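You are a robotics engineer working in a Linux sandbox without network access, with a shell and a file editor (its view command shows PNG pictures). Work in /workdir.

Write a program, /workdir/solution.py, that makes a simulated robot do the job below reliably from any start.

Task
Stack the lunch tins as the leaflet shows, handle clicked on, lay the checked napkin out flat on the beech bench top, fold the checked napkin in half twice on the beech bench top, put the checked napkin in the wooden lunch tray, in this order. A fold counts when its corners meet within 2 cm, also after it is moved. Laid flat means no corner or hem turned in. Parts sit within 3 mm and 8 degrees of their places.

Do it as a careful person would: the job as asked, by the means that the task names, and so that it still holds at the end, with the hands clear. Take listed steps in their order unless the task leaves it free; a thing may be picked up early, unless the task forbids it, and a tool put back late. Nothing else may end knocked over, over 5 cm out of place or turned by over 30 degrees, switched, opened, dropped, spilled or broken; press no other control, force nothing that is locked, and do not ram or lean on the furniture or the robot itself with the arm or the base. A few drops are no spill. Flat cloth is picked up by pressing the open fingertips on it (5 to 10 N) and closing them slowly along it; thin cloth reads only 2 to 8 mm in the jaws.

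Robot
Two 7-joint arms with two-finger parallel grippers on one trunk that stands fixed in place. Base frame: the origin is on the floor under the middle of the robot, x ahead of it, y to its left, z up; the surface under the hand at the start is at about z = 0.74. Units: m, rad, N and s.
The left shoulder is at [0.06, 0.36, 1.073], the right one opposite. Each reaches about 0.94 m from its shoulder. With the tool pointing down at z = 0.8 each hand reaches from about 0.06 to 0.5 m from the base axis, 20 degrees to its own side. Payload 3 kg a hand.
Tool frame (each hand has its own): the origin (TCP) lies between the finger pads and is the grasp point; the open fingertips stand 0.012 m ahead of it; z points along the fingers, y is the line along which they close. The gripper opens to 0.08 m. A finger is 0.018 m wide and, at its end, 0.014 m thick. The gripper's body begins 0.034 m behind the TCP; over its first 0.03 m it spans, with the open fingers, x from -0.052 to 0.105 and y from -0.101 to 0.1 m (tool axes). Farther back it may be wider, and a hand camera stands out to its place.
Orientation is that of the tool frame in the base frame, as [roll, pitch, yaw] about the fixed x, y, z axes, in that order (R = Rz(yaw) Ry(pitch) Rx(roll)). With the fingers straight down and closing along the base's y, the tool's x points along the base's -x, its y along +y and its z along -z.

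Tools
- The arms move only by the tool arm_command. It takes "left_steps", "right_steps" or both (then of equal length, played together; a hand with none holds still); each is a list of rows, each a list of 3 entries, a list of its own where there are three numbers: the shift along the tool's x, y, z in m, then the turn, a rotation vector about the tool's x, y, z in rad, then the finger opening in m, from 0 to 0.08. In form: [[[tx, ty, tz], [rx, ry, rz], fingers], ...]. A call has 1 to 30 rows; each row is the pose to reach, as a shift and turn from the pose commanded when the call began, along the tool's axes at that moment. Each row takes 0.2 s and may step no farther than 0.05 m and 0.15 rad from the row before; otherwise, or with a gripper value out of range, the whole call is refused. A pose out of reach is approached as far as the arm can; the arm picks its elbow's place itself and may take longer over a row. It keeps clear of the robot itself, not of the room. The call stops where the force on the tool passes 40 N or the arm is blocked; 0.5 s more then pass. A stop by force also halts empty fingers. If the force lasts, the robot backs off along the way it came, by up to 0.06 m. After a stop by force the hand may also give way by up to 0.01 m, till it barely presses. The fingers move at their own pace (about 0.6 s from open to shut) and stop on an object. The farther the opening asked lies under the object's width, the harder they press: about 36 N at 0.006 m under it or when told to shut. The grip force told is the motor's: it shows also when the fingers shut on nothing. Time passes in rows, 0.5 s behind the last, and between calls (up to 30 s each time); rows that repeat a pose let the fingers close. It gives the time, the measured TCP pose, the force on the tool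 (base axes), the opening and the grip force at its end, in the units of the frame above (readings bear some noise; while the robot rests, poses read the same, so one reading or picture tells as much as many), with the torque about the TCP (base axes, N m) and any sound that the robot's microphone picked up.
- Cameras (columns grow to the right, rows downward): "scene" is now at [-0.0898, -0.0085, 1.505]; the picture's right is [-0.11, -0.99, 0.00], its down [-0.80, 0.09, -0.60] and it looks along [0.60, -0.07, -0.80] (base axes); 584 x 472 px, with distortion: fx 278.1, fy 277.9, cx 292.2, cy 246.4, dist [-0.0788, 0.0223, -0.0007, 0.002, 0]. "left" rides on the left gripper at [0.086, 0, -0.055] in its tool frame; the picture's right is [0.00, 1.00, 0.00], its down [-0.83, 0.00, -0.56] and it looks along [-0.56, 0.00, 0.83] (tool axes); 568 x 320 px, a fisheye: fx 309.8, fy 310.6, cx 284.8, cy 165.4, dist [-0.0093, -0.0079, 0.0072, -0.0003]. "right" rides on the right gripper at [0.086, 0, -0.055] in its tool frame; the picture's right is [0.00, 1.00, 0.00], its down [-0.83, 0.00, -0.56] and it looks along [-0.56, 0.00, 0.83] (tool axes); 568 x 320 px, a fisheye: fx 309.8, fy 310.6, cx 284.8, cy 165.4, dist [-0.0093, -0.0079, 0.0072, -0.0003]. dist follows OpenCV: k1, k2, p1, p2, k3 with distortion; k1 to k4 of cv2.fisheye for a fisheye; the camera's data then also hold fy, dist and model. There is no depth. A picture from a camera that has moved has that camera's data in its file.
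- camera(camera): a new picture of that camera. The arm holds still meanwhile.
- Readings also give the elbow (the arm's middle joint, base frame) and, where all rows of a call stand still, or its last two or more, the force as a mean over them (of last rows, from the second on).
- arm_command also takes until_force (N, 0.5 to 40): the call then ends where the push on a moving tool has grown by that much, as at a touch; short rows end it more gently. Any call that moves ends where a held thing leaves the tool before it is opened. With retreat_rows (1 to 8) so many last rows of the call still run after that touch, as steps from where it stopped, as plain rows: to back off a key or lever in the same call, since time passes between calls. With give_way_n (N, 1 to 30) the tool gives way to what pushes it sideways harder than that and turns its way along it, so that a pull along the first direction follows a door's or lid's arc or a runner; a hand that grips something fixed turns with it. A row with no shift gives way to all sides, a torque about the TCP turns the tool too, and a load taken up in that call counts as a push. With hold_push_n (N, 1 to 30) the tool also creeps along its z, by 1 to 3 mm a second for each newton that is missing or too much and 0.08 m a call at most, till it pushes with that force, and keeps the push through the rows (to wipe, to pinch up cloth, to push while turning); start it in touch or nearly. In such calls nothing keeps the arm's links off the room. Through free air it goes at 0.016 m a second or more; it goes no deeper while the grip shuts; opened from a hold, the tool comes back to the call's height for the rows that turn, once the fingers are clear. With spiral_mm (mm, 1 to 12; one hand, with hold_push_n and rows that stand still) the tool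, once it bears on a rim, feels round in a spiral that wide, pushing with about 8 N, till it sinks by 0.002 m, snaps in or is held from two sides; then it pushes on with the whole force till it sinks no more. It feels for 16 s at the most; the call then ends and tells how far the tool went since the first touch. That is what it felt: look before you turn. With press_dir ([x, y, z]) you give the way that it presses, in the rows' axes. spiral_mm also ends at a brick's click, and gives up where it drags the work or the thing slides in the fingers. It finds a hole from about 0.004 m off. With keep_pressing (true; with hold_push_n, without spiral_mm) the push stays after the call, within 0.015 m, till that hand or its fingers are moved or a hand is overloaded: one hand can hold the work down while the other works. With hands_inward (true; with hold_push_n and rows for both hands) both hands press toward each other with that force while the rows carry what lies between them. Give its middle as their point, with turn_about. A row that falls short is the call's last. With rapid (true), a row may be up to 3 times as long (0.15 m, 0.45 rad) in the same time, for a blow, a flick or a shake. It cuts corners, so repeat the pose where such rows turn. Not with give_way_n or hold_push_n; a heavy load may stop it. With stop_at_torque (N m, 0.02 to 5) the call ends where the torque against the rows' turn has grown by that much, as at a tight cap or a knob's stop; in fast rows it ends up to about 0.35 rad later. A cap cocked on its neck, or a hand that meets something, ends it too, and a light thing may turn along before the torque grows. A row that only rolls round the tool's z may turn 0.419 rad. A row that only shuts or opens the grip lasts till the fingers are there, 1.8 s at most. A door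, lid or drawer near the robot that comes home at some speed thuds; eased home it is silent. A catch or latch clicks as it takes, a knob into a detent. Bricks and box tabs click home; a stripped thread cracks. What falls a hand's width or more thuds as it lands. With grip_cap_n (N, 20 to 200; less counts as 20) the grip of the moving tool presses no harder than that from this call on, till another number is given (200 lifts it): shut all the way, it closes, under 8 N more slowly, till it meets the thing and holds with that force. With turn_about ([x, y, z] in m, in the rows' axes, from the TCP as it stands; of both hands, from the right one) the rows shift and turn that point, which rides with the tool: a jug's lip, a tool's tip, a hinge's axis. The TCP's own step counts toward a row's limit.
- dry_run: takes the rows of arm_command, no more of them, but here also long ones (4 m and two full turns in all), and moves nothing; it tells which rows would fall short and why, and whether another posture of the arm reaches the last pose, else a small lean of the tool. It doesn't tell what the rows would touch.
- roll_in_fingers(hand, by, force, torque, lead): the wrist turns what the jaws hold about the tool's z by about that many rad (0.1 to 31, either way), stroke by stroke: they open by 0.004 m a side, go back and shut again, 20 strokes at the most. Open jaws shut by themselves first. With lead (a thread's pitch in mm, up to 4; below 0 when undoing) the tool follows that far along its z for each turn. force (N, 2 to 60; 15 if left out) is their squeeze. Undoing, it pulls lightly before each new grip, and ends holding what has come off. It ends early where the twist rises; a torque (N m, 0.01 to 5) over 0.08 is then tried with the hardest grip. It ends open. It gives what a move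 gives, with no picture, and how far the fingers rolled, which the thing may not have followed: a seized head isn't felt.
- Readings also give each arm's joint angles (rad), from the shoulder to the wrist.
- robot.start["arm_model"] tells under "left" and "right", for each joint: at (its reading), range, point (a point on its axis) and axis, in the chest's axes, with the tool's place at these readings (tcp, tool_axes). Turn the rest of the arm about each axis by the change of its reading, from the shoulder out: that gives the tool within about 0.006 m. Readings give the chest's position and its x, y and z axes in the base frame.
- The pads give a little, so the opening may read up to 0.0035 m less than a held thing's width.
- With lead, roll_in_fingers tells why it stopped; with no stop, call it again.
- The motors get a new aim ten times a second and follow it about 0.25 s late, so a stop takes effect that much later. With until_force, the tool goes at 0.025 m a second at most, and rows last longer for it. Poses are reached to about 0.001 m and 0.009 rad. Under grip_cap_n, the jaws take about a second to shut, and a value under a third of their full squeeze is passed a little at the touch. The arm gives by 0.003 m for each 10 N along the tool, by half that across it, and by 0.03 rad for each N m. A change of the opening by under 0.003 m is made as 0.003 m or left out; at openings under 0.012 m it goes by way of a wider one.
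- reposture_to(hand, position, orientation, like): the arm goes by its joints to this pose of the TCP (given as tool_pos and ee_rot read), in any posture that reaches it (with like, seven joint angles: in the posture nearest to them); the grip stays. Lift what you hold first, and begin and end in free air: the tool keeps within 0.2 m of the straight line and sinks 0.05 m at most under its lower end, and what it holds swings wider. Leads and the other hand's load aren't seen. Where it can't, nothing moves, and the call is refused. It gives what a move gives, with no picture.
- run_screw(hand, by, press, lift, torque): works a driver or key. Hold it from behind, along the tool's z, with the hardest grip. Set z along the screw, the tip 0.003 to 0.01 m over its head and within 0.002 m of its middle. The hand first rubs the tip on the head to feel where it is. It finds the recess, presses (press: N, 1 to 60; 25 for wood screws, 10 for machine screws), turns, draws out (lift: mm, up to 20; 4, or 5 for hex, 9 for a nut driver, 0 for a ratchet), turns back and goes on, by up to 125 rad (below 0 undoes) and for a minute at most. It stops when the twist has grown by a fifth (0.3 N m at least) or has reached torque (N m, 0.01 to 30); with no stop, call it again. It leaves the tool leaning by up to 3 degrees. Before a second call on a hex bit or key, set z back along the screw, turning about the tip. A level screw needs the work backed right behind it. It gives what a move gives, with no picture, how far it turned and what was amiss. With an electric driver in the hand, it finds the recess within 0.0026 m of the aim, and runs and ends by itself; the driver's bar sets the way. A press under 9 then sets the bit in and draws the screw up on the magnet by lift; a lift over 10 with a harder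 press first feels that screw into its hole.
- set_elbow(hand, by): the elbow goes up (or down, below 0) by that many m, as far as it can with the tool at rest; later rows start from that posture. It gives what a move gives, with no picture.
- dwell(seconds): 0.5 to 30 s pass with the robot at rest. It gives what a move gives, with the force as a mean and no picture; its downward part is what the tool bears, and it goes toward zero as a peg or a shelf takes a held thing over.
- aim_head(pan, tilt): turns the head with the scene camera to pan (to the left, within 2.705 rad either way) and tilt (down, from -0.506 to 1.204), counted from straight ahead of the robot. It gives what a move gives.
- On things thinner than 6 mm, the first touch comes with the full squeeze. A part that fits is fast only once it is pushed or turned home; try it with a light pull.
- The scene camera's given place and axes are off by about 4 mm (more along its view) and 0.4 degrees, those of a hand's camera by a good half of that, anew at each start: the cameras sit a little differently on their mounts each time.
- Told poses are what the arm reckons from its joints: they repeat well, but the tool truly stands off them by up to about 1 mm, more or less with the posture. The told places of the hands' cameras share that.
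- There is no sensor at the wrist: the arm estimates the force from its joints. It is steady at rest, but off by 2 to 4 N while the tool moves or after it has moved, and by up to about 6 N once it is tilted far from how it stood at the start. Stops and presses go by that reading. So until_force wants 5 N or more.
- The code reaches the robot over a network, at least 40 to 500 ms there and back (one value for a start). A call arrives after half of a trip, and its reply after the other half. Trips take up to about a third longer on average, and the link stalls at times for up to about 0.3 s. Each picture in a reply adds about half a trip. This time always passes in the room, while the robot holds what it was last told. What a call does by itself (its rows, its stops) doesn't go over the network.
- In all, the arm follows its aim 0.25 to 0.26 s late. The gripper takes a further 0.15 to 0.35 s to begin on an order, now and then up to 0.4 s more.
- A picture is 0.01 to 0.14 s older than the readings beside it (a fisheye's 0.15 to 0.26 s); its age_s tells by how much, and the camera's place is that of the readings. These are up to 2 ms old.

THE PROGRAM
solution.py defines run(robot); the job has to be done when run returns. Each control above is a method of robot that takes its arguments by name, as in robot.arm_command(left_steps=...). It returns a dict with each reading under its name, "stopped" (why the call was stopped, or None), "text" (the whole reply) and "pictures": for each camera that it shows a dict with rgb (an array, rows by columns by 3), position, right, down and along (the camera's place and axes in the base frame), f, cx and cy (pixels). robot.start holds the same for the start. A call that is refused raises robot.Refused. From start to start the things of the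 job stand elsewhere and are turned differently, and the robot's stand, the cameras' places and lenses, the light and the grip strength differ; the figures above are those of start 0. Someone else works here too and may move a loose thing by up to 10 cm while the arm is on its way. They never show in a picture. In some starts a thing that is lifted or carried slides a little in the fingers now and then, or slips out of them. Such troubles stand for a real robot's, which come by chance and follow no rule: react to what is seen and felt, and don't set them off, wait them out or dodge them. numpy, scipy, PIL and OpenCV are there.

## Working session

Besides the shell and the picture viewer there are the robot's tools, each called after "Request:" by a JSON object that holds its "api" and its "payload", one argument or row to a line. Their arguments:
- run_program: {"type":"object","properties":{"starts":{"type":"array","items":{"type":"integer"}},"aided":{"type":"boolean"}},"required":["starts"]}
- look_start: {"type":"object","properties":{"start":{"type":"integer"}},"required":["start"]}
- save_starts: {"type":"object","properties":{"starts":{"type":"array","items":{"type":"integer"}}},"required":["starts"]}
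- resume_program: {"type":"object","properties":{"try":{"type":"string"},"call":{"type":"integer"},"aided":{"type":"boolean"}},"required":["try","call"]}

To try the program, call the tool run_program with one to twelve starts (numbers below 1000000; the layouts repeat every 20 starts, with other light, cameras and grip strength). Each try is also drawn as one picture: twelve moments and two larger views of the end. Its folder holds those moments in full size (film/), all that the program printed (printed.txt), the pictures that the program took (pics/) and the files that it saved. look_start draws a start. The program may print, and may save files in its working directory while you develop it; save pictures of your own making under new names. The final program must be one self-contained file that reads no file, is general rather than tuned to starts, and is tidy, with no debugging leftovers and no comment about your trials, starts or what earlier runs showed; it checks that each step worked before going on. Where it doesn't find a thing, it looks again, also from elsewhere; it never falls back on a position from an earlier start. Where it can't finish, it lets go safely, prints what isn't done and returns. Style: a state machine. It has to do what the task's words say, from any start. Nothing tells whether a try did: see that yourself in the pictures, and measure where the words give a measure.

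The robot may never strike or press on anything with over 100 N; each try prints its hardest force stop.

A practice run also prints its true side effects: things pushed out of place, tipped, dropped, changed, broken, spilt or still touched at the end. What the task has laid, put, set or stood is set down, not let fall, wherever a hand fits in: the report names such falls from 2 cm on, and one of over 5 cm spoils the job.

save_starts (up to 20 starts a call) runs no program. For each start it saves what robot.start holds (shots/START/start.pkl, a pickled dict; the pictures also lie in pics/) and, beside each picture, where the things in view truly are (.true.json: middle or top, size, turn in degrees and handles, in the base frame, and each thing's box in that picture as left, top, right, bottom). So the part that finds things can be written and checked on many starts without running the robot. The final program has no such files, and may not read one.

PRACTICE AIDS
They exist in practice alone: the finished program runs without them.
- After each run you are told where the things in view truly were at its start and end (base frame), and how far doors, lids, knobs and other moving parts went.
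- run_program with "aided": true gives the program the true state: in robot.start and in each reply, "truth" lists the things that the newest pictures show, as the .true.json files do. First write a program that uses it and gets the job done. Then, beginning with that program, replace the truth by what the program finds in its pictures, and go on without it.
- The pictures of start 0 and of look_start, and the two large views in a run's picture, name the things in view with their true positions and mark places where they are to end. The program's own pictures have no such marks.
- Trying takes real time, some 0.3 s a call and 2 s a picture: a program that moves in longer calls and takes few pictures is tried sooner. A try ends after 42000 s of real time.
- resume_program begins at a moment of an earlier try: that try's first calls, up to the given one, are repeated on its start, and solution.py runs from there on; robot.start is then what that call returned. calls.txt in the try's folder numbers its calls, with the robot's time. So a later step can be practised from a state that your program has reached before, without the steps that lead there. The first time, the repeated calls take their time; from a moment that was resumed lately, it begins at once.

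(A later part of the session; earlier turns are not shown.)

```bash
cd /workdir; ls dev | head -100; wc -l dev/p[0-9]*.py; cat dev/p1_core.py
```

```text
a.png
b.png
build.sh
dbg.py
ed.py
exp1.py
last.sh
layouts.py
lg.sh
lib0.py
m.py
mont.png
mont.py
old_p6_v1.py
old_p7_v2.py
old_p7_v3.py
old_p7_v4.py
old_p7_v4b.py
old_p7_v5.py
old_p7_v6.py
old_p7_v7.py
old_p7_v8.py
old_p9_v7.py
p1_core.py
p2_arms.py
p3_room.py
p4_partsee.py
p5_tins.py
p6_clothsee.py
p7_napkin.py
p8_tray.py
p9_job.py
t_bias.py
t_cl.py
t_crop.py
t_d.py
t_dims.py
t_far.py
t_find.py
t_fit.py
t_geo.py
t_h2.py
t_h3.py
t_h4.py
t_h5.py
t_h6.py
t_h7.py
t_handle.py
t_heap.py
t_held.py
t_hem.py
t_inhand.py
t_leaf.py
t_lid2.py
t_mix.py
t_mock.py
t_moved.py
t_pair.py
t_plan.py
t_plan2.py
t_raw.py
t_room.py
t_seg.py
t_show.py
t_show2.py
t_smoke.py
t_strip.py
t_sv.py
t_tray.py
t_z.py
tl.py
vis.py
x_29.py
x_30.py
x_33.py
x_34.py
x_35.py
x_36.py
x_37.py
x_40.py
x_41.py
x_43.py
x_45.py
x_46.py
x_47.py
x_48.py
x_49.py
x_50.py
x_51.py
x_all.py
x_cloth2.py
x_cloth3.py
x_f1.py
x_f2.py
x_f3.py
x_f4.py
x_f5.py
x_f6.py
x_k1.py
x_lib.py
   257 dev/p1_core.py
   117 dev/p2_arms.py
   124 dev/p3_room.py
   220 dev/p4_partsee.py
   311 dev/p5_tins.py
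   180 dev/p6_clothsee.py
   601 dev/p7_napkin.py
    73 dev/p8_tray.py
   117 dev/p9_job.py
  2000 total
"""Stack the lunch tins, then flatten the napkin, fold it twice and put it in the tray."""
from contextlib import suppress
from dataclasses import dataclass, replace
from itertools import combinations, product

import cv2
import numpy as np
from scipy import ndimage, optimize
from scipy.spatial.transform import Rotation

HANDS = ("left", "right")
SIDE = {"left": 1.0, "right": -1.0}
SHOULDER = {hand: np.array([0.06, 0.36 * SIDE[hand], 1.073]) for hand in HANDS}
BENCH_Z = 0.74
FINGERTIP = 0.0125
OPEN = 0.08
CAMERA_AT = np.array([0.086, 0.0, -0.055])
CAMERA_ALONG = np.array([-0.56, 0.0, 0.83]) / np.hypot(0.56, 0.83)
UP = np.array([0.0, 0.0, 1.0])


class Trouble(Exception):
    """A step did not work."""


# ---------------------------------------------------------------- geometry

def vec(*parts):
    return np.hstack(parts).astype(float)


def unit(v):
    return np.asarray(v, float) / (np.linalg.norm(v) + 1e-12)


def dist(a, b):
    return float(np.linalg.norm(np.subtract(a, b)))


def heading(angle):
    return np.array([np.cos(angle), np.sin(angle)])


def bearing(v):
    return float(np.arctan2(v[1], v[0]))


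def across(v):
    return np.array([-v[1], v[0]])


def nearest_angle(angle, wish, period=np.pi):
    """The angle plus whole periods that lies nearest to the wished one."""
    return wish + (angle - wish + period / 2) % period - period / 2


def turn(rotvec):
    return cv2.Rodrigues(np.asarray(rotvec, float))[0]


def fit_line(points):
    """A point on the best straight line through the points, and its direction."""
    middle = points.mean(0)
    return middle, np.linalg.svd(points - middle, full_matrices=False)[2][0]


def crossing(first, second):
    normals = np.array([across(first[1]), across(second[1])])
    return np.linalg.lstsq(normals, [normals[0] @ first[0], normals[1] @ second[0]], rcond=None)[0]


def best(options, margin, enough=0.02):
    """The first option that has enough margin, else the one with most, and its margin."""
    rated = []
    for option in options:
        rated.append((option, margin(option)))
        if rated[-1][1] >= enough:
            break
    if not rated:
        raise Trouble("there is no way to do it")
    return max(rated, key=lambda entry: entry[1])


@dataclass(frozen=True)
class Pose:
    """A tool pose: fingers down with the camera facing yaw, then leaned by a level rotation vector."""
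    point: np.ndarray
    yaw: float
    opening: float = OPEN
    lean: tuple = (0.0, 0.0)

    @property
    def axes(self):
        return turn(vec(self.lean, 0)) @ turn(UP * self.yaw) @ np.diag([-1.0, 1.0, -1.0])

    @property
    def flange(self):
        return self.point - 0.21 * self.axes[:, 2]

    @property
    def lowest(self):
        """The height of the fingertips' lowest corner."""
        return self.point[2] - abs(self.axes[2]) @ (0.009, self.opening / 2 + 0.014, FINGERTIP)

    def but(self, **changes):
        return replace(self, **changes)

    def shifted(self, x=0.0, y=0.0, z=0.0):
        return self.but(point=self.point + (x, y, z))

    def at_height(self, z):
        return self.but(point=vec(self.point[:2], z))

    def pitched(self, angle):
        """Leaned about the line of the jaws; above 0 the fingertips swing the way the camera faces."""
        return self.but(lean=self.lean - angle * across(heading(self.yaw)))

    def toward(self, goal, share):
        return Pose(self.point + (goal.point - self.point) * share, self.yaw + (goal.yaw - self.yaw) * share,
                    goal.opening, self.lean + np.subtract(goal.lean, self.lean) * share)

    def reach(self, hand):
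        """How far the arm, with its elbow up, stays from being too folded or too stretched."""
        fingers, flange = self.axes[:, 2], self.flange - SHOULDER[hand]
        along = flange @ fingers
        span = np.hypot(along, np.linalg.norm(flange - along * fingers) - 0.088)
        return min(span - 0.275, 0.71 - span)

    def within_reach(self, hand, most=0.7):
        """Leaned toward or away from the shoulder no more than the arm needs."""
        hinge = across(unit((self.point - SHOULDER[hand])[:2]))
        angles = sorted(np.arange(-most, most + 0.01, 0.05), key=abs)
        leaned = (self.but(lean=self.lean + hinge * angle) for angle in [0.0] + angles)
        return best(leaned, lambda pose: pose.reach(hand), 0.01)[0]


def pair(middle, angle, span, z, opening=0.0, pitch=0.0, twists=(0.0, 0.0)):
    """Poses of both hands on a line that runs from right to left at an angle, cameras outward but for the twists."""
    poses = {}
    for hand, yaw, twist in zip(HANDS, (angle - np.pi, angle), twists):
        pose = Pose(vec(middle + SIDE[hand] * heading(angle) * span / 2, z), yaw, opening).pitched(pitch)
        poses[hand] = pose.but(yaw=yaw + twist)
    return poses


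def arm_gap(poses):
    """How far, seen from above, each wrist stays from the other forearm."""
    gaps = []
    for hand, other in (HANDS, HANDS[::-1]):
        arm, wrist = ((poses[h].flange - SHOULDER[other])[:2] for h in (other, hand))
        gaps.append(dist(wrist, unit(arm) * np.clip(wrist @ unit(arm), 0, np.linalg.norm(arm) - 0.088)))
    return min(gaps) - 0.165


def viewpoint(target, distance, yaw, slant=0.0, opening=OPEN):
    """The pose from which the hand's camera looks at a point, slanted forward from straight down."""
    pose = Pose(np.zeros(3), yaw, opening).pitched(slant - np.arctan2(-CAMERA_ALONG[0], CAMERA_ALONG[2]))
    return pose.but(point=target - pose.axes @ (CAMERA_AT + CAMERA_ALONG * distance))


def easy_yaw(hand, yaw):
    """Of two opposite ways to hold the hand, the one that suits its wrist."""
    return nearest_angle(yaw, -SIDE[hand] * 0.8)


# ---------------------------------------------------------------- pictures

class View:
    """One picture with its camera model."""

    def __init__(self, picture):
        self.rgb = np.asarray(picture["rgb"])
        self.place = np.array(picture["position"], float)
        u, _, vt = np.linalg.svd(np.array([picture[k] for k in ("right", "down", "along")], float))
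        self.axes = u @ vt
        self.focal = np.array([picture["f"], picture.get("fy", picture["f"])])
        self.centre = np.array([picture["cx"], picture["cy"]])
        self.lens = np.array(picture["dist"], float)
        self.fisheye = picture["model"] == "fisheye"
        self.clear = np.ones(self.rgb.shape[:2], np.float32)

    def hide(self, points):
        """Leave out the part of the picture that a solid with these outer points covers."""
        cv2.fillConvexPoly(self.clear, cv2.convexHull(np.int32(self.project(points))), 0)

    def hide_fingers(self, point, axes, opening):
        for side in (-1, 1):
            outline = [[x, side * (opening / 2 + y), z] for x in (-0.013, 0.013)
                       for y, z in ((-0.002, 0.014), (0.017, 0.014), (0.05, -0.03), (0.0, -0.03))]
            self.hide(point + np.array(outline) @ axes.T)

    def project(self, points):
        """Pixels of points in the base frame."""
        q = (np.asarray(points, float) - self.place) @ self.axes.T
        k = self.lens
        if self.fisheye:
            r = np.hypot(q[..., 0], q[..., 1]) + 1e-12
            t = np.arctan2(r, q[..., 2])
            xy = q[..., :2] * (t * np.polyval([*k[::-1], 1], t * t) / r)[..., None]
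        else:
            x, y = np.moveaxis(np.clip(q[..., :2] / np.maximum(q[..., 2:], 1e-3), -2, 2), -1, 0)
            r2 = x * x + y * y
            g = np.polyval([k[4], k[1], k[0], 1], r2)
            xy = np.stack([x * g + 2 * k[2] * x * y + k[3] * (r2 + 2 * x * x),
                           y * g + k[2] * (r2 + 2 * y * y) + 2 * k[3] * x * y], -1)
        return xy * self.focal + self.centre

    def sample(self, points, image=None):
        """The picture's values at a two-dimensional array of points."""
        uv = self.project(points).astype(np.float32)
        return cv2.remap(self.rgb if image is None else image, uv[..., 0], uv[..., 1], cv2.INTER_LINEAR)


class Plan:
    """A picture redrawn as a map of one level plane; rows run along x, columns along y."""

    def __init__(self, view, middle, half, z, cell):
        steps = np.arange(-round(half / cell), round(half / cell) + 1) * cell
        self.origin, self.cell, self.z = np.asarray(middle[:2]) + steps[0], cell, z
        self.xy = np.stack(np.meshgrid(middle[0] + steps, middle[1] + steps, indexing="ij"), -1)
        points = np.dstack([self.xy, np.full(self.xy.shape[:2], z)])
        self.rgb = view.sample(points).astype(np.float32)
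        self.seen = view.sample(points, view.clear) > 0.99

    def place(self, index):
        return self.origin + np.asarray(index, float) * self.cell

    def at(self, image, xy):
        """Values of a map-sized image at places."""
        index = np.moveaxis((np.asarray(xy) - self.origin) / self.cell, -1, 0)
        return ndimage.map_coordinates(image.astype(np.float32), index, order=1)

    def grown(self, mask, by):
        """The mask grown by a distance, or shrunk where that is below 0."""
        if by < 0:
            return ~self.grown(~mask, -by)
        return cv2.distanceTransform((~mask).astype(np.uint8), cv2.DIST_L2, 5) * self.cell <= by

    def closed(self, mask, by):
        return self.grown(self.grown(mask, by), -by)

    def opened(self, mask, by):
        return self.grown(self.grown(mask, -by), by)


def chroma(rgb):
    """How much redder than green and how much greener than blue the colours are, as logarithms."""
    r, g, b = np.moveaxis(np.log(rgb + 6.0), -1, 0)
    return r - g, g - b


def largest_patch(mask, weight=None):
    labels, count = ndimage.label(mask)
    if not count:
        return mask
    sizes = ndimage.sum(mask if weight is None else weight, labels, range(1, count + 1))
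    return labels == 1 + int(np.argmax(sizes))
```

```bash
cd /workdir; cat dev/p2_arms.py
```

```text
# ---------------------------------------------------------------- the arms

GIVE = 0.0005


class Arms:
    """Moves the hands through poses and keeps track of what they were last told."""

    def __init__(self, robot):
        self.robot = robot
        self.reading = robot.start
        self.heard = ""
        self.pressed = set()
        self.pose = {h: Pose(np.zeros(3), -SIDE[h] * 1.2, min(max(self.width(h), 0.0), OPEN)) for h in HANDS}
        self.pose = {h: self.measured(h) for h in HANDS}

    def width(self, hand):
        return self.reading[hand + "_gripper_width"]

    def force(self, hand):
        return np.array(self.reading[hand + "_wrist_force"])

    def measured(self, hand):
        axes = Rotation.from_euler("xyz", self.reading[hand + "_ee_rot"]).as_matrix()
        lean = unit(np.cross(-UP, axes[:, 2])) * np.arccos(np.clip(-axes[2, 2], -1, 1))
        yaw = nearest_angle(bearing(-(turn(-lean) @ axes)[:, 0]), self.pose[hand].yaw, 2 * np.pi)
        return Pose(np.array(self.reading[hand + "_tool_pos"], float), yaw, self.pose[hand].opening, lean[:2])

    def play(self, rows, **options):
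        """Send poses of 0.2 s each; returns why the robot stopped early, or None."""
        for first in range(0, len(next(iter(rows.values()))), 30):
            steps = {}
            for hand, poses in rows.items():
                origin, back = self.pose[hand].point, self.pose[hand].axes.T
                steps[hand + "_steps"] = [
                    [(back @ (p.point - origin)).tolist(), Rotation.from_matrix(back @ p.axes).as_rotvec().tolist(),
                     float(p.opening)] for p in poses[first:first + 30]]
            self.reading = self.robot.arm_command(**steps, **options)
            self.heard += self.reading["text"].partition("heard:")[2]
            stopped = self.reading["stopped"]
            for hand, poses in rows.items():
                self.keep_track(hand, poses[first:first + 30][-1], stopped, "hold_push_n" in options)
            if stopped:
                return stopped
        return None

    def keep_track(self, hand, goal, stopped, pressing):
        """A press leaves the commanded pose deeper than the hand; it is estimated, and measured once the hand is free."""
        risen = goal.point[2] - self.pose[hand].point[2]
        self.pose[hand] = goal
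        measured, fingers = self.measured(hand), goal.axes[:, 2]
        if stopped:
            self.pose[hand] = measured
        elif pressing:
            depth = (measured.point - goal.point - GIVE * self.force(hand)) @ fingers
            self.pose[hand] = goal.shifted(*depth * fingers)
        elif hand in self.pressed and risen > 0.02:
            self.pose[hand] = goal.but(point=measured.point)
            self.pressed.remove(hand)
        if pressing:
            self.pressed.add(hand)

    def rows(self, routes, speed):
        """Cut routes with equal numbers of waypoints into rows that the hands play together."""
        rows = {hand: [] for hand in routes}
        last = {hand: self.pose[hand] for hand in routes}
        for goals in zip(*routes.values()):
            goals = dict(zip(routes, goals))
            need = max(max(dist(last[h].point, g.point) / (0.2 * speed),
                           (abs(g.yaw - last[h].yaw) + dist(g.lean, last[h].lean)) / 0.14) for h, g in goals.items())
            count = max(int(np.ceil(need - 1e-6)), 1)
            for hand, goal in goals.items():
                rows[hand] += [last[hand].toward(goal, (k + 1) / count) for k in range(count)]
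            last = goals
        return rows

    def follow(self, routes, speed=0.24, ease=0, leeway=0.02, **options):
        """Move hands along waypoints, the last stretch in at least ease rows; any stop on the way is trouble."""
        routes = {hand: list(route) for hand, route in routes.items()}
        for hand, route in routes.items():
            before = ([self.pose[hand]] + route)[-2]
            route[-1:-1] = [before.toward(route[-1], k / ease) for k in range(1, ease)]
        stopped = self.play(self.rows(routes, speed), **options)
        if stopped:
            raise Trouble(stopped)
        for hand in routes:
            short = dist(self.measured(hand).point, self.pose[hand].point)
            if short > 0.02:
                self.pose[hand] = self.measured(hand)
            if short > leeway:
                raise Trouble(f"the {hand} hand fell short")

    def go(self, hand, *route, **options):
        self.follow({hand: route}, **options)

    def look(self, camera):
        view = View(self.robot.camera(camera=camera)["pictures"][camera])
        if camera in HANDS:
            pose = self.measured(camera)
            view.hide_fingers(pose.point, pose.axes, self.width(camera))
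        return view

    def travel(self, goals, room, **options):
        """Up, across and down to poses, high enough to pass over whatever stands in the way."""
        if all(dist(self.pose[hand].point, goal.point) < 0.1 for hand, goal in goals.items()):
            return self.follow({hand: [goal] for hand, goal in goals.items()}, **options)
        for height in (0.85, 0.98, 1.1):
            routes = {}
            for hand, goal in goals.items():
                ends = self.pose[hand], goal
                routes[hand] = [p.at_height(max(p.point[2], height)).within_reach(hand) for p in ends] + [goal]
            if all(room.clearance(a.toward(b, share)) > 0.025
                   for a, b, _ in routes.values() for share in np.linspace(0.1, 0.9, 9)):
                break
        self.follow(routes, **options)
```

```bash
cd /workdir; cat dev/p3_room.py; cat dev/p5_tins.py
```

```text
# ---------------------------------------------------------------- the room

TRAY_HALF = 0.125
TRAY_FLOOR = 0.745
TRAY_TOP = 0.77
BOARD_HALF = 0.16
BOARD_Z = 0.752
HAND_BALLS = np.array([[0, y, -0.069, 0.035] for y in (-0.07, -0.035, 0, 0.035, 0.07)] + [
    [0, 0, -0.005, 0.02], [0, 0.03, -0.02, 0.015], [0, -0.03, -0.02, 0.015], [-0.033, 0, -0.056, 0.022],
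    [0.05, 0, -0.065, 0.025], [0.086, 0, -0.06, 0.026], [0, 0, -0.16, 0.06]])


@dataclass(frozen=True)
class Square:
    centre: np.ndarray
    yaw: float
    half: float

    def gap(self, points):
        """Distances of points from the square, below 0 inside it."""
        way = heading(self.yaw)
        beyond = np.abs((points - self.centre) @ np.array([way, across(way)]).T) - self.half
        return np.linalg.norm(np.maximum(beyond, 0), axis=-1) + np.minimum(beyond.max(-1), 0)

    def rim(self):
        return rectangle(self.centre, self.yaw, 2 * self.half, 2 * self.half)


def rectangle(centre, angle, length, width):
    """Points along the sides of a rectangle whose length lies at an angle."""
    a, b = heading(angle) * length / 2, across(heading(angle)) * width / 2
    corners = centre + np.array([a + b, a - b, -a - b, b - a, a + b])
    return np.vstack([np.linspace(p, q, 6, endpoint=False) for p, q in zip(corners, corners[1:])])


@dataclass
class Room:
    """The bench's near and right edges and what stands on it; posts are rows of x, y, radius and top."""
    near: float
    right: float
    board: Square
    tray: Square
    posts: np.ndarray

    def floor_gap(self, points, tray=True):
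        """The least distance of points on the bench from its edges and from the things on it."""
        gaps = [points[:, 0] - self.near, points[:, 1] - self.right, self.board.gap(points),
                np.linalg.norm(points[:, None] - self.posts[:, :2], axis=-1) - self.posts[:, 2]]
        return min(gap.min() for gap in gaps + [self.tray.gap(points)] * tray)

    def level(self, xy):
        """The height of the surface at a place."""
        return BOARD_Z if self.board.gap(xy) < 0.03 else TRAY_FLOOR if self.tray.gap(xy) < 0 else BENCH_Z

    def clearance(self, pose):
        """How far a hand stays from the things that stand up from the bench."""
        balls = pose.point + HAND_BALLS[:, :3] @ pose.axes.T
        beside = np.linalg.norm(balls[:, None, :2] - self.posts[:, :2], axis=-1) - self.posts[:, 2]
        posts = np.maximum(beside, balls[:, 2:] - self.posts[:, 3]).min(1, initial=1)
        walls = np.maximum(abs(self.tray.gap(balls[:, :2])), balls[:, 2] - TRAY_TOP + 0.008)
        return (np.minimum(posts, walls) - HAND_BALLS[:, 3]).min()

    def wrist_gap(self, hand, pose):
        """How far the wrist, which stands off the hand toward the shoulder, stays from those things."""
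        fingers, arm = pose.axes[:, 2], SHOULDER[hand] - pose.flange
        wrist = pose.flange + 0.088 * unit(arm - fingers * (arm @ fingers))
        beside = np.linalg.norm(wrist[:2] - self.posts[:, :2], axis=-1) - self.posts[:, 2]
        return np.hypot(np.maximum(beside, 0), np.maximum(wrist[2] - self.posts[:, 3], 0)).min(initial=1) - 0.075

    def ease(self, poses):
        """The least margin that hands have to the limits of their arms and wrists, to things and to each other."""
        margins = [arm_gap(poses)] if len(poses) == 2 else []
        for hand, pose in poses.items():
            twist = SIDE[hand] * (pose.yaw - bearing(pose.point - SHOULDER[hand]))
            margins += [pose.reach(hand), 0.1 * min(1.9 - twist, twist + 3.45), self.clearance(pose), self.wrist_gap(hand, pose)]
        return min(margins)


def find_square(plan, redness, half):
    """The square of that size which is redder along the inside of its sides than outside them, or None."""
    steps = np.arange(-round(1.5 * half / plan.cell), round(1.5 * half / plan.cell) + 1) * plan.cell
    grid = np.stack(np.meshgrid(steps, steps, indexing="ij"), -1)
    found = []
    for yaw in np.radians(np.arange(-45, 45, 2.5)):
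        score = 0
        for way in (heading(yaw + k * np.pi / 2) for k in range(4)):
            inside = (half - grid @ way) / 0.01
            kernel = inside * np.exp(-inside ** 2) * (abs(grid @ across(way)) < half - 0.01)
            score += np.clip(cv2.filter2D(np.float32(redness), -1, 2 * kernel / abs(kernel).sum()), -0.15, 0.15) / 4
        found.append((score.max(), Square(plan.xy.reshape(-1, 2)[score.argmax()], yaw, half)))
    score, square = max(found, key=lambda entry: entry[0])
    return square if score > 0.045 else None


def find_room(view):
    """The room as the head's camera shows it, or None."""
    plan = Plan(view, (0.62, -0.08), 0.78, BENCH_Z + 0.008, 0.004)
    x, y = np.moveaxis(plan.xy, -1, 0)
    redness, yellowness = chroma(cv2.GaussianBlur(plan.rgb, (0, 0), 0.8))
    middle = plan.seen & (np.hypot(x - 0.7, y + 0.15) < 0.25)
    red, yellow = np.median(redness[middle]), np.median(yellowness[middle])
    wood = plan.seen & (yellowness > 0.62 * yellow) & (redness > 0.4 * red)
    patch = largest_patch(plan.opened(wood, 0.012), middle)
    near = np.median(np.where(patch, x, np.inf).min(0)[patch.any(0)]) + 0.016
    right = np.median(np.where(patch, y, np.inf).min(1)[patch.any(1)][:150])
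    shade = np.where(wood | (redness > red), np.clip(redness - red, -0.1, 0.25), 0)
    tray = find_square(plan, shade, TRAY_HALF)
    board = tray and find_square(plan, shade * (tray.gap(plan.xy) > 0.04), BOARD_HALF)
    if not board:
        return None
    others = plan.seen & ~wood & (x > near + 0.02) & (x < near + 0.7) & (y > right + 0.02) & (y < right + 1.19)
    others = plan.opened(others & (board.gap(plan.xy) > 0.03) & (tray.gap(plan.xy) > 0.02), 0.008)
    labels, count = ndimage.label(plan.closed(others, 0.02))
    posts = [np.zeros((0, 4))]
    for thing in (labels == k + 1 for k in range(count)):
        napkin_or_arm = redness[thing].mean() > red or x[thing].min() < near + 0.04
        if not napkin_or_arm:
            depth = np.cumsum(thing, 0) * plan.cell
            height = np.minimum(0.02 + 1.4 * depth, 0.27 if thing.sum() * plan.cell ** 2 > 0.03 else 0.035)
            cells = np.dstack([x, y, np.full(x.shape, 0.018), BENCH_Z + height])
            posts.append(cells[::6, ::6][(thing & (depth < 0.2))[::6, ::6]])
    return Room(near, right, board, tray, np.vstack(posts))


# ---------------------------------------------------------------- stacking the tins

CARRY_Z = 0.97
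GENTLY = 0.06


@dataclass(frozen=True)
class Part:
    """How a part looks and is held; its frame is foot above the board when it lies there, and level when stacked."""
    name: str
    shape: np.ndarray
    foot: float
    level: float
    hold: tuple
    opening: float
    thickness: float


GREEN = Part("green", TIN, 0.04, 0.04, (0, 0.0467, -0.007), 0.026, 0.0036)
YELLOW = replace(GREEN, name="yellow", foot=0.045, level=0.08)
RED = replace(YELLOW, name="red", level=0.12)
COVER = Part("lid", LID, 0.009, 0.123, (0, 0, 0.018), 0.04, 0.017)
GRIP = Part("handle", HANDLE, 0.016, 0.162, (0, 0, -0.001), 0.045, 0.017)
PARTS = GREEN, YELLOW, RED, COVER, GRIP


class Tins:
    """Builds the stack on the carrier with the left hand."""

    def __init__(self, arms, room):
        self.arms, self.room = arms, room
        self.furniture = room.posts
        self.top = 0
        self.base = None
        self.camera_error = np.zeros(3)
        self.rough = {}
        self.misses = []
        self.carrying = None

    # ------------------------------------------------------------ looking

    def fly(self, pose):
        """Up to a safe height, across and down."""
        ends = self.arms.pose["left"], pose
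        high = [self.outward(p.at_height(max(p.point[2], CARRY_Z))) for p in ends]
        self.arms.go("left", ends[0].shifted(z=0.05 * (ends[0].point[2] < 0.9)), *high, pose)

    @staticmethod
    def outward(pose):
        """The pose moved away from the shoulder as far as the arm needs to be at ease."""
        way = (pose.point - SHOULDER["left"])[:2]
        return pose.shifted(*unit(way) * max(0.34 - np.linalg.norm(way), 0))

    def look_from(self, pose):
        self.fly(self.outward(pose.but(opening=OPEN)))
        return Edges(self.arms.look("left"))

    def find(self, edges, part, near, half, stacked=False):
        """A part that lies loose, or on top of the stack, round a place; tins go by colour unless the place is narrow."""
        z = BOARD_Z + (part.level if stacked else part.foot)
        if part is COVER:
            found = find_lids(edges, near, half + 0.03, z, 0.26 if half < 0.05 else 0.42)
        elif part is GRIP:
            levels = [(z, -1, 0.005)] + [(z - 0.011, -0.02, 1)] * (not stacked)
            found = [(strength, frame) for level, least, most in levels
                     for strength, frame in find_handles(edges, near, half + 0.07, level)
                     if stacked or least < self.room.board.gap(frame.point[:2]) < most]
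            found = [frame for _, frame in sorted(found, key=lambda entry: -entry[0])]
        else:
            found = [rim for rim in find_rims(edges, near, half + 0.06, z)
                     if half < 0.05 or wall_colour(edges.view, rim) == part.name]
        others = self.furniture if stacked else self.room.posts
        found = [frame for frame in found if dist(frame.point[:2], near) < half and abs(frame.point[2] - z) < 0.021
                 and frame.point[0] > self.room.near
                 and np.linalg.norm(others[:, :2] - frame.point[:2], axis=1).min(initial=1) > 0.03]
        if not found:
            return None
        frame = min(found, key=lambda frame: sum(dist(frame.point, miss) < 0.02 for miss in self.misses))
        if part is GRIP or part is COVER and not stacked:
            return frame
        marks = rods(part.level) if stacked else EYELETS
        unmoved = stacked and self.base and dist(frame.point[:2], self.base.point[:2]) < 0.005
        frame = Frame(frame.point, self.base.axes) if unmoved else edges.turned(marks, frame)
        return edges.fit(np.vstack([LID if part is COVER else RIM, marks]), frame, STANDING, 3)

    def search(self, parts, stacked=False):
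        """Look over the board from one side after another till one of the parts shows."""
        board = self.room.board.centre
        for yaw, back in ((-1.57, 0.19), (-2.6, 0.1), (-0.4, 0.1), (-1.57, 0.05)):
            edges = self.look_from(Pose(vec(board - heading(yaw) * back + (0.03, 0), 1.07), yaw))
            self.rough = {part.name: self.find(edges, part, board, 0.38) for part in PARTS[self.top + 1:]}
            for part in parts:
                frame = self.find(edges, part, board, 0.38, True) if stacked else self.rough.pop(part.name)
                if frame:
                    return frame
        raise Trouble(f"the {parts[-1].name} part is not to be seen")

    def survey(self):
        """Find the stack and see how far it has grown, with the camera turned as it is when a part is put on."""
        tops = range(min(self.top + 1, len(PARTS) - 1) if self.base else 0, -1, -1)
        for attempt in range(4):
            place = self.base if self.base and not attempt else self.search([PARTS[k] for k in tops], True)
            yaw = nearest_angle(place.yaw, -np.pi / 2)
            edges = self.look_from(self.grip(RED, place, yaw).at_height(max(0.96, BOARD_Z + PARTS[tops[0]].level + 0.07)))
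            for top in tops:
                frame = self.find(edges, PARTS[top], place.point[:2], 0.03, True)
                if frame:
                    self.top, self.base = top, frame.moved(-UP * PARTS[top].level, np.zeros(3))
                    posts = [vec(end[:2], 0.008, BOARD_Z + ROD_TOP + 0.005) for end in self.base.place(RODS)]
                    posts.append(vec(frame.point[:2], TIN_RADIUS, BOARD_Z + PARTS[top].level + 0.003))
                    self.room.posts = np.vstack([self.furniture, *posts])
                    log('  survey', top, self.base.point * 1000, np.degrees(self.base.yaw))
                    return
        raise Trouble("the stack is not to be seen")

    def locate(self, part):
        """A loose part as seen from close by, and the edges in that picture."""
        for _ in range(4):
            rough = self.rough.pop(part.name, None) or self.search([part])
            over = self.easiest_grip(part, rough)
            edges = self.look_from(over.at_height(0.9 if self.room.clearance(over.at_height(0.9)) > 0.03 else 0.94))
            frame = self.find(edges, part, rough.point[:2], 0.03)
            if frame:
                log('  located', part.name, frame.point * 1000, np.degrees(frame.yaw), np.degrees(over.yaw))
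                return frame, edges
            self.misses.append(rough.point)
        raise Trouble(f"the {part.name} part does not stay in view")

    def in_hand(self, edges, part):
        """The held part's frame, or None if it has slid or turned too far; a held tin also shows the camera's error."""
        shape, expected = part.shape, self.in_jaws(part)
        if part is not GRIP:
            foot = ring(-(0.002 if part is COVER else 0.0395) * UP, TIN_RADIUS, 0, 0, 120)
            eye = (edges.view.place - expected.point) @ expected.axes
            shape = np.vstack([shape, foot[foot[:, :2] @ eye[:2] > TIN_RADIUS ** 2]])
        starts = [expected.moved(expected.axes @ (self.camera_error + (x, 0, z)), np.zeros(3))
                  for x, z in ((0, 0), (-0.004, 0), (0.004, 0), (0, -0.004), (0, 0.004))]
        if part is COVER:
            held = edges.fit(shape, starts[0], (0.003, 0.003, 0.001, 0.003, 0.003, 1e-5))
            log('  held', (held.point - starts[0].point) * 1000, edges.strength(shape, held))
            return held if edges.strength(shape, held) > 0.19 else None
        held = max((edges.fit(shape, start, HELD, 10) for start in starts), key=lambda frame: edges.strength(shape, frame))
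        holes = (SOCKETS if part is GRIP else EYELETS)[:24]
        log('  held', np.round((held.point - starts[0].point) * 1000, 1), np.round(np.degrees(Rotation.from_matrix(held.axes @ expected.axes.T).as_rotvec()), 1), edges.strength(shape, held), edges.strength(holes, held, 1.5))
        if min(edges.strength(shape, held), edges.strength(holes, held, 1.5)) < 0.42 or held.axes[2, 2] < np.cos(0.1):
            return None
        self.camera_error = (held.point - expected.point) @ expected.axes * (0, 1, 1)
        return held

    def stack_stands_below(self, edges, part, held):
        """Whether the stack still shows in its place behind the held part."""
        half = (0.064, 0.011, 0) if part is GRIP else (0.05, 0.05, 0)
        rim = ring(0, 1, 0, 0, 24)[:, :3] * half
        edges.view.hide(held.place(np.vstack([rim, rim - UP * part.foot])))
        top = PARTS[self.top]
        shape = np.vstack([LID if top is COVER else RIM, rods(top.level)])
        expected = self.base.moved(UP * top.level, np.zeros(3))
        seen = edges.fit(shape, expected, (0.02, 0.02, 1e-5, 1e-5, 1e-5, 0.02), 4)
        log('  below', (seen.point - expected.point) * 1000, edges.strength(shape, seen))
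        return edges.strength(shape, seen) > 0.28 and dist(seen.point, expected.point) < 0.004

    # ------------------------------------------------------------ moving parts

    @staticmethod
    def grip(part, frame, yaw):
        """The pose in which the hand holds a part."""
        return Pose(upright(frame.point[:2], frame.point[2], yaw).place(part.hold), yaw, part.opening)

    def grip_margin(self, grip, tins=()):
        """How far a hand stays from its limits, from the stack, and its outer finger from other tins."""
        return min(self.room.clearance(grip) - 0.01, self.room.ease({"left": grip}) + 0.06,
                   *(dist(grip.point[:2], tin.point[:2]) - TIN_RADIUS - 0.026 for tin in tins), 1)

    def easiest_grip(self, part, frame, tins=()):
        """In line with the part's holes where there is room for that."""
        yaw = nearest_angle(frame.yaw, -np.pi / 2)
        yaws = yaw + np.pi * np.array([0, 1, -1])
        if part is COVER:
            yaws = -np.pi / 2 + np.array([0, -0.6, -1.2, -1.6, 0.6, 1.2, 2, 3])
        elif part is not GRIP:
            yaws = np.hstack([yaws + twist for twist in (0, -0.5, 0.5, -0.9, 0.9)])
        return best((self.grip(part, frame, yaw) for yaw in yaws), lambda grip: self.grip_margin(grip, tins), 0.003)[0]

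    def holds(self, part):
        return self.arms.pose["left"].opening == 0 and abs(self.arms.width("left") - part.thickness) < 0.0015 + 0.15 * part.thickness

    def lower(self, pose, z, force=7, speed=0.05):
        """Down till the hand meets something; gives the height where it did, or that of the end of the way."""
        self.arms.play(self.arms.rows({"left": [pose.at_height(z)]}, speed), until_force=force)
        return self.arms.measured("left").point[2]

    def let_go(self, part):
        pose = self.arms.pose["left"].but(opening=part.thickness + 0.016)
        self.arms.play({"left": [pose] * 3})
        self.carrying = None
        self.arms.go("left", pose.shifted(z=0.015), pose.shifted(z=0.05))

    def pick(self, part, frame, grip):
        """Take a part; tells whether the jaws have it."""
        arms = self.arms
        grip = grip.at_height(BOARD_Z + part.foot + part.hold[2])
        arms.go("left", grip.at_height(arms.pose["left"].point[2]))
        arms.go("left", grip.shifted(z=0.024), speed=GENTLY)
        on_bench = self.room.board.gap(frame.point[:2]) > -0.04 and (part is GRIP or frame.point[2] < BOARD_Z + part.foot - 0.006)
        z = self.lower(grip, grip.point[2] - (BOARD_Z - BENCH_Z) * on_bench, 8, 0.017 if part is GRIP else 0.05)
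        if z > grip.point[2] + 0.004:
            arms.go("left", grip.shifted(z=0.05))
            return False
        grip = grip.at_height(z + 0.0025 * bool(arms.reading["stopped"]))
        arms.play({"left": [grip, grip.but(opening=0.0)]}, grip_cap_n=60)
        log('  jaws', arms.width("left"), z)
        if not self.holds(part):
            self.let_go(part)
            return False
        self.carrying = part, nearest_angle(grip.yaw - frame.yaw, 0)
        return True

    def in_jaws(self, part):
        """Where a part is if it sits in the jaws as it should."""
        pose = self.arms.measured("left")
        axes = pose.axes * (-1, 1, -1)
        return Frame(pose.point - axes @ part.hold, axes)

    def set_down(self):
        """Put what the hand has on the freest place of the board, turned so that it is easy to take."""
        part, twist = self.carrying
        if self.holds(part):
            board, way = self.room.board, heading(self.room.board.yaw)
            others = [frame for frame in (self.base, *self.rough.values()) if frame]
            places = [upright(board.centre + way * a + across(way) * b, BOARD_Z + part.foot, -np.pi / 2)
                      for a, b in product(np.linspace(-0.09, 0.09, 7), repeat=2)]
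            yaws = (-2.7, -2.7) if part is COVER else (twist - np.pi / 2, -np.pi / 2)
            place = max(places, key=lambda place: min(
                *(self.grip_margin(self.grip(part, place, yaw)) for yaw in yaws),
                *(dist(place.point[:2], other.point[:2]) - 0.125 for other in others)))
            grip = self.grip(part, place, yaws[0]).but(opening=0.0)
            self.fly(grip.at_height(CARRY_Z))
            self.lower(grip, grip.point[2] - 0.015, 8)
            self.rough[part.name] = self.in_jaws(part)
        self.let_go(part)

    def roll_handle(self):
        """Tip the handle that was just set down over by a quarter turn, with one fingertip pressed on its top."""
        arms = self.arms
        way = -across(heading(arms.pose["left"].yaw))
        start = arms.pose["left"].but(opening=0.04).shifted(*-way * 0.021).at_height(BOARD_Z + 0.018 + FINGERTIP)
        arms.go("left", start.at_height(arms.pose["left"].point[2]), start.shifted(z=0.02), start.shifted(z=0.002), ease=4)
        start = arms.pose["left"]
        arms.play({"left": [start] * 4 + [start.shifted(*way * by) for by in np.linspace(0.002, 0.022, 11)]}, hold_push_n=7)
        log('  rolled', arms.pose["left"].point[2] - BOARD_Z - FINGERTIP, arms.force("left"))
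        arms.go("left", arms.pose["left"].shifted(*way * 0.008, 0.01), arms.pose["left"].shifted(*way * 0.012, 0.05), speed=GENTLY)

    def over_seat(self, part, held):
        """The pose of the hand that puts the held part upright on its seat."""
        pose = self.arms.measured("left")
        twist = nearest_angle(self.base.yaw, -np.pi / 2) - pose.yaw
        if part is not COVER:
            twist = nearest_angle(self.base.yaw - held.yaw, twist)
        goal = pose.but(yaw=pose.yaw + twist, lean=(0.0, 0.0), opening=0.0)
        goal = goal.but(lean=np.cross(held.carried(pose, goal).axes[:, 2], UP)[:2])
        return goal.shifted(*self.base.point + UP * part.level - held.carried(pose, goal).point)

    def press_home(self, part):
        """Press the lid or the handle in, feeling round for the seat where it stays high; tells whether it went home."""
        arms = self.arms
        for attempt in range(3):
            high = self.in_jaws(part).point[2] > BOARD_Z + part.level + 0.005
            options = {"spiral_mm": 3} if high or attempt == 2 else {}
            arms.play({"left": [arms.pose["left"]] * 8}, hold_push_n=30, **options)
            log('  press', arms.heard[:6], self.in_jaws(part).point[2] - BOARD_Z - part.level, arms.force("left"), [l for l in arms.reading["text"].split('\n') if 'piral' in l or 'felt' in l or 'touch' in l] if options else '')
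            if "snap" in arms.heard or part is COVER and self.in_jaws(part).point[2] < BOARD_Z + part.level + 0.001:
                return True
        return False

    def put_on(self, part):
        """Bring the held part over the stack, see how it sits in the jaws, and lower it; tells whether it went home."""
        arms = self.arms
        clear = ROD_TOP + 0.012 + part.foot - part.level
        self.fly(self.over_seat(part, self.in_jaws(part)).shifted(z=clear))
        for _ in range(3):
            edges = Edges(arms.look("left"))
            held = self.holds(part) and self.in_hand(edges, part)
            if not held or not self.stack_stands_below(edges, part, held):
                return False
            seat = self.over_seat(part, held)
            entry = seat.shifted(z=0.02 if part is COVER else max(ROD_TOP + 0.02 - part.level, 0.02))
            arms.go("left", seat.shifted(z=clear), entry, entry, speed=GENTLY)
            arms.heard = ""
            z = self.lower(seat, seat.point[2] - 0.008)
            log('  down', (z - seat.point[2]) * 1000, self.in_jaws(part).point[2] - BOARD_Z - part.level)
            if arms.reading["stopped"] and z < seat.point[2] + (0.017 if part is GRIP else 0.007) and self.holds(part):
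                if part.shape is TIN or self.press_home(part) or part is COVER:
                    self.let_go(part)
                    return True
            arms.go("left", arms.pose["left"].at_height(seat.point[2] + clear), speed=GENTLY)
        return False

    def add(self):
        """One try at putting the next part on the stack; one that lies badly for it is first laid out better."""
        part = PARTS[self.top + 1]
        frame, edges = self.locate(part)
        tins = [rim for rim in find_rims(edges, frame.point[:2], 0.17, BOARD_Z + RED.foot) if dist(rim.point, frame.point) > 0.05]
        if not self.pick(part, frame, self.easiest_grip(part, frame, tins)):
            self.misses.append(frame.point)
        elif part is GRIP and not lies_upright(edges.view, frame):
            self.set_down()
            self.roll_handle()
        elif part.shape is TIN and abs(self.carrying[1]) > 0.1 or not self.put_on(part):
            self.set_down()
```

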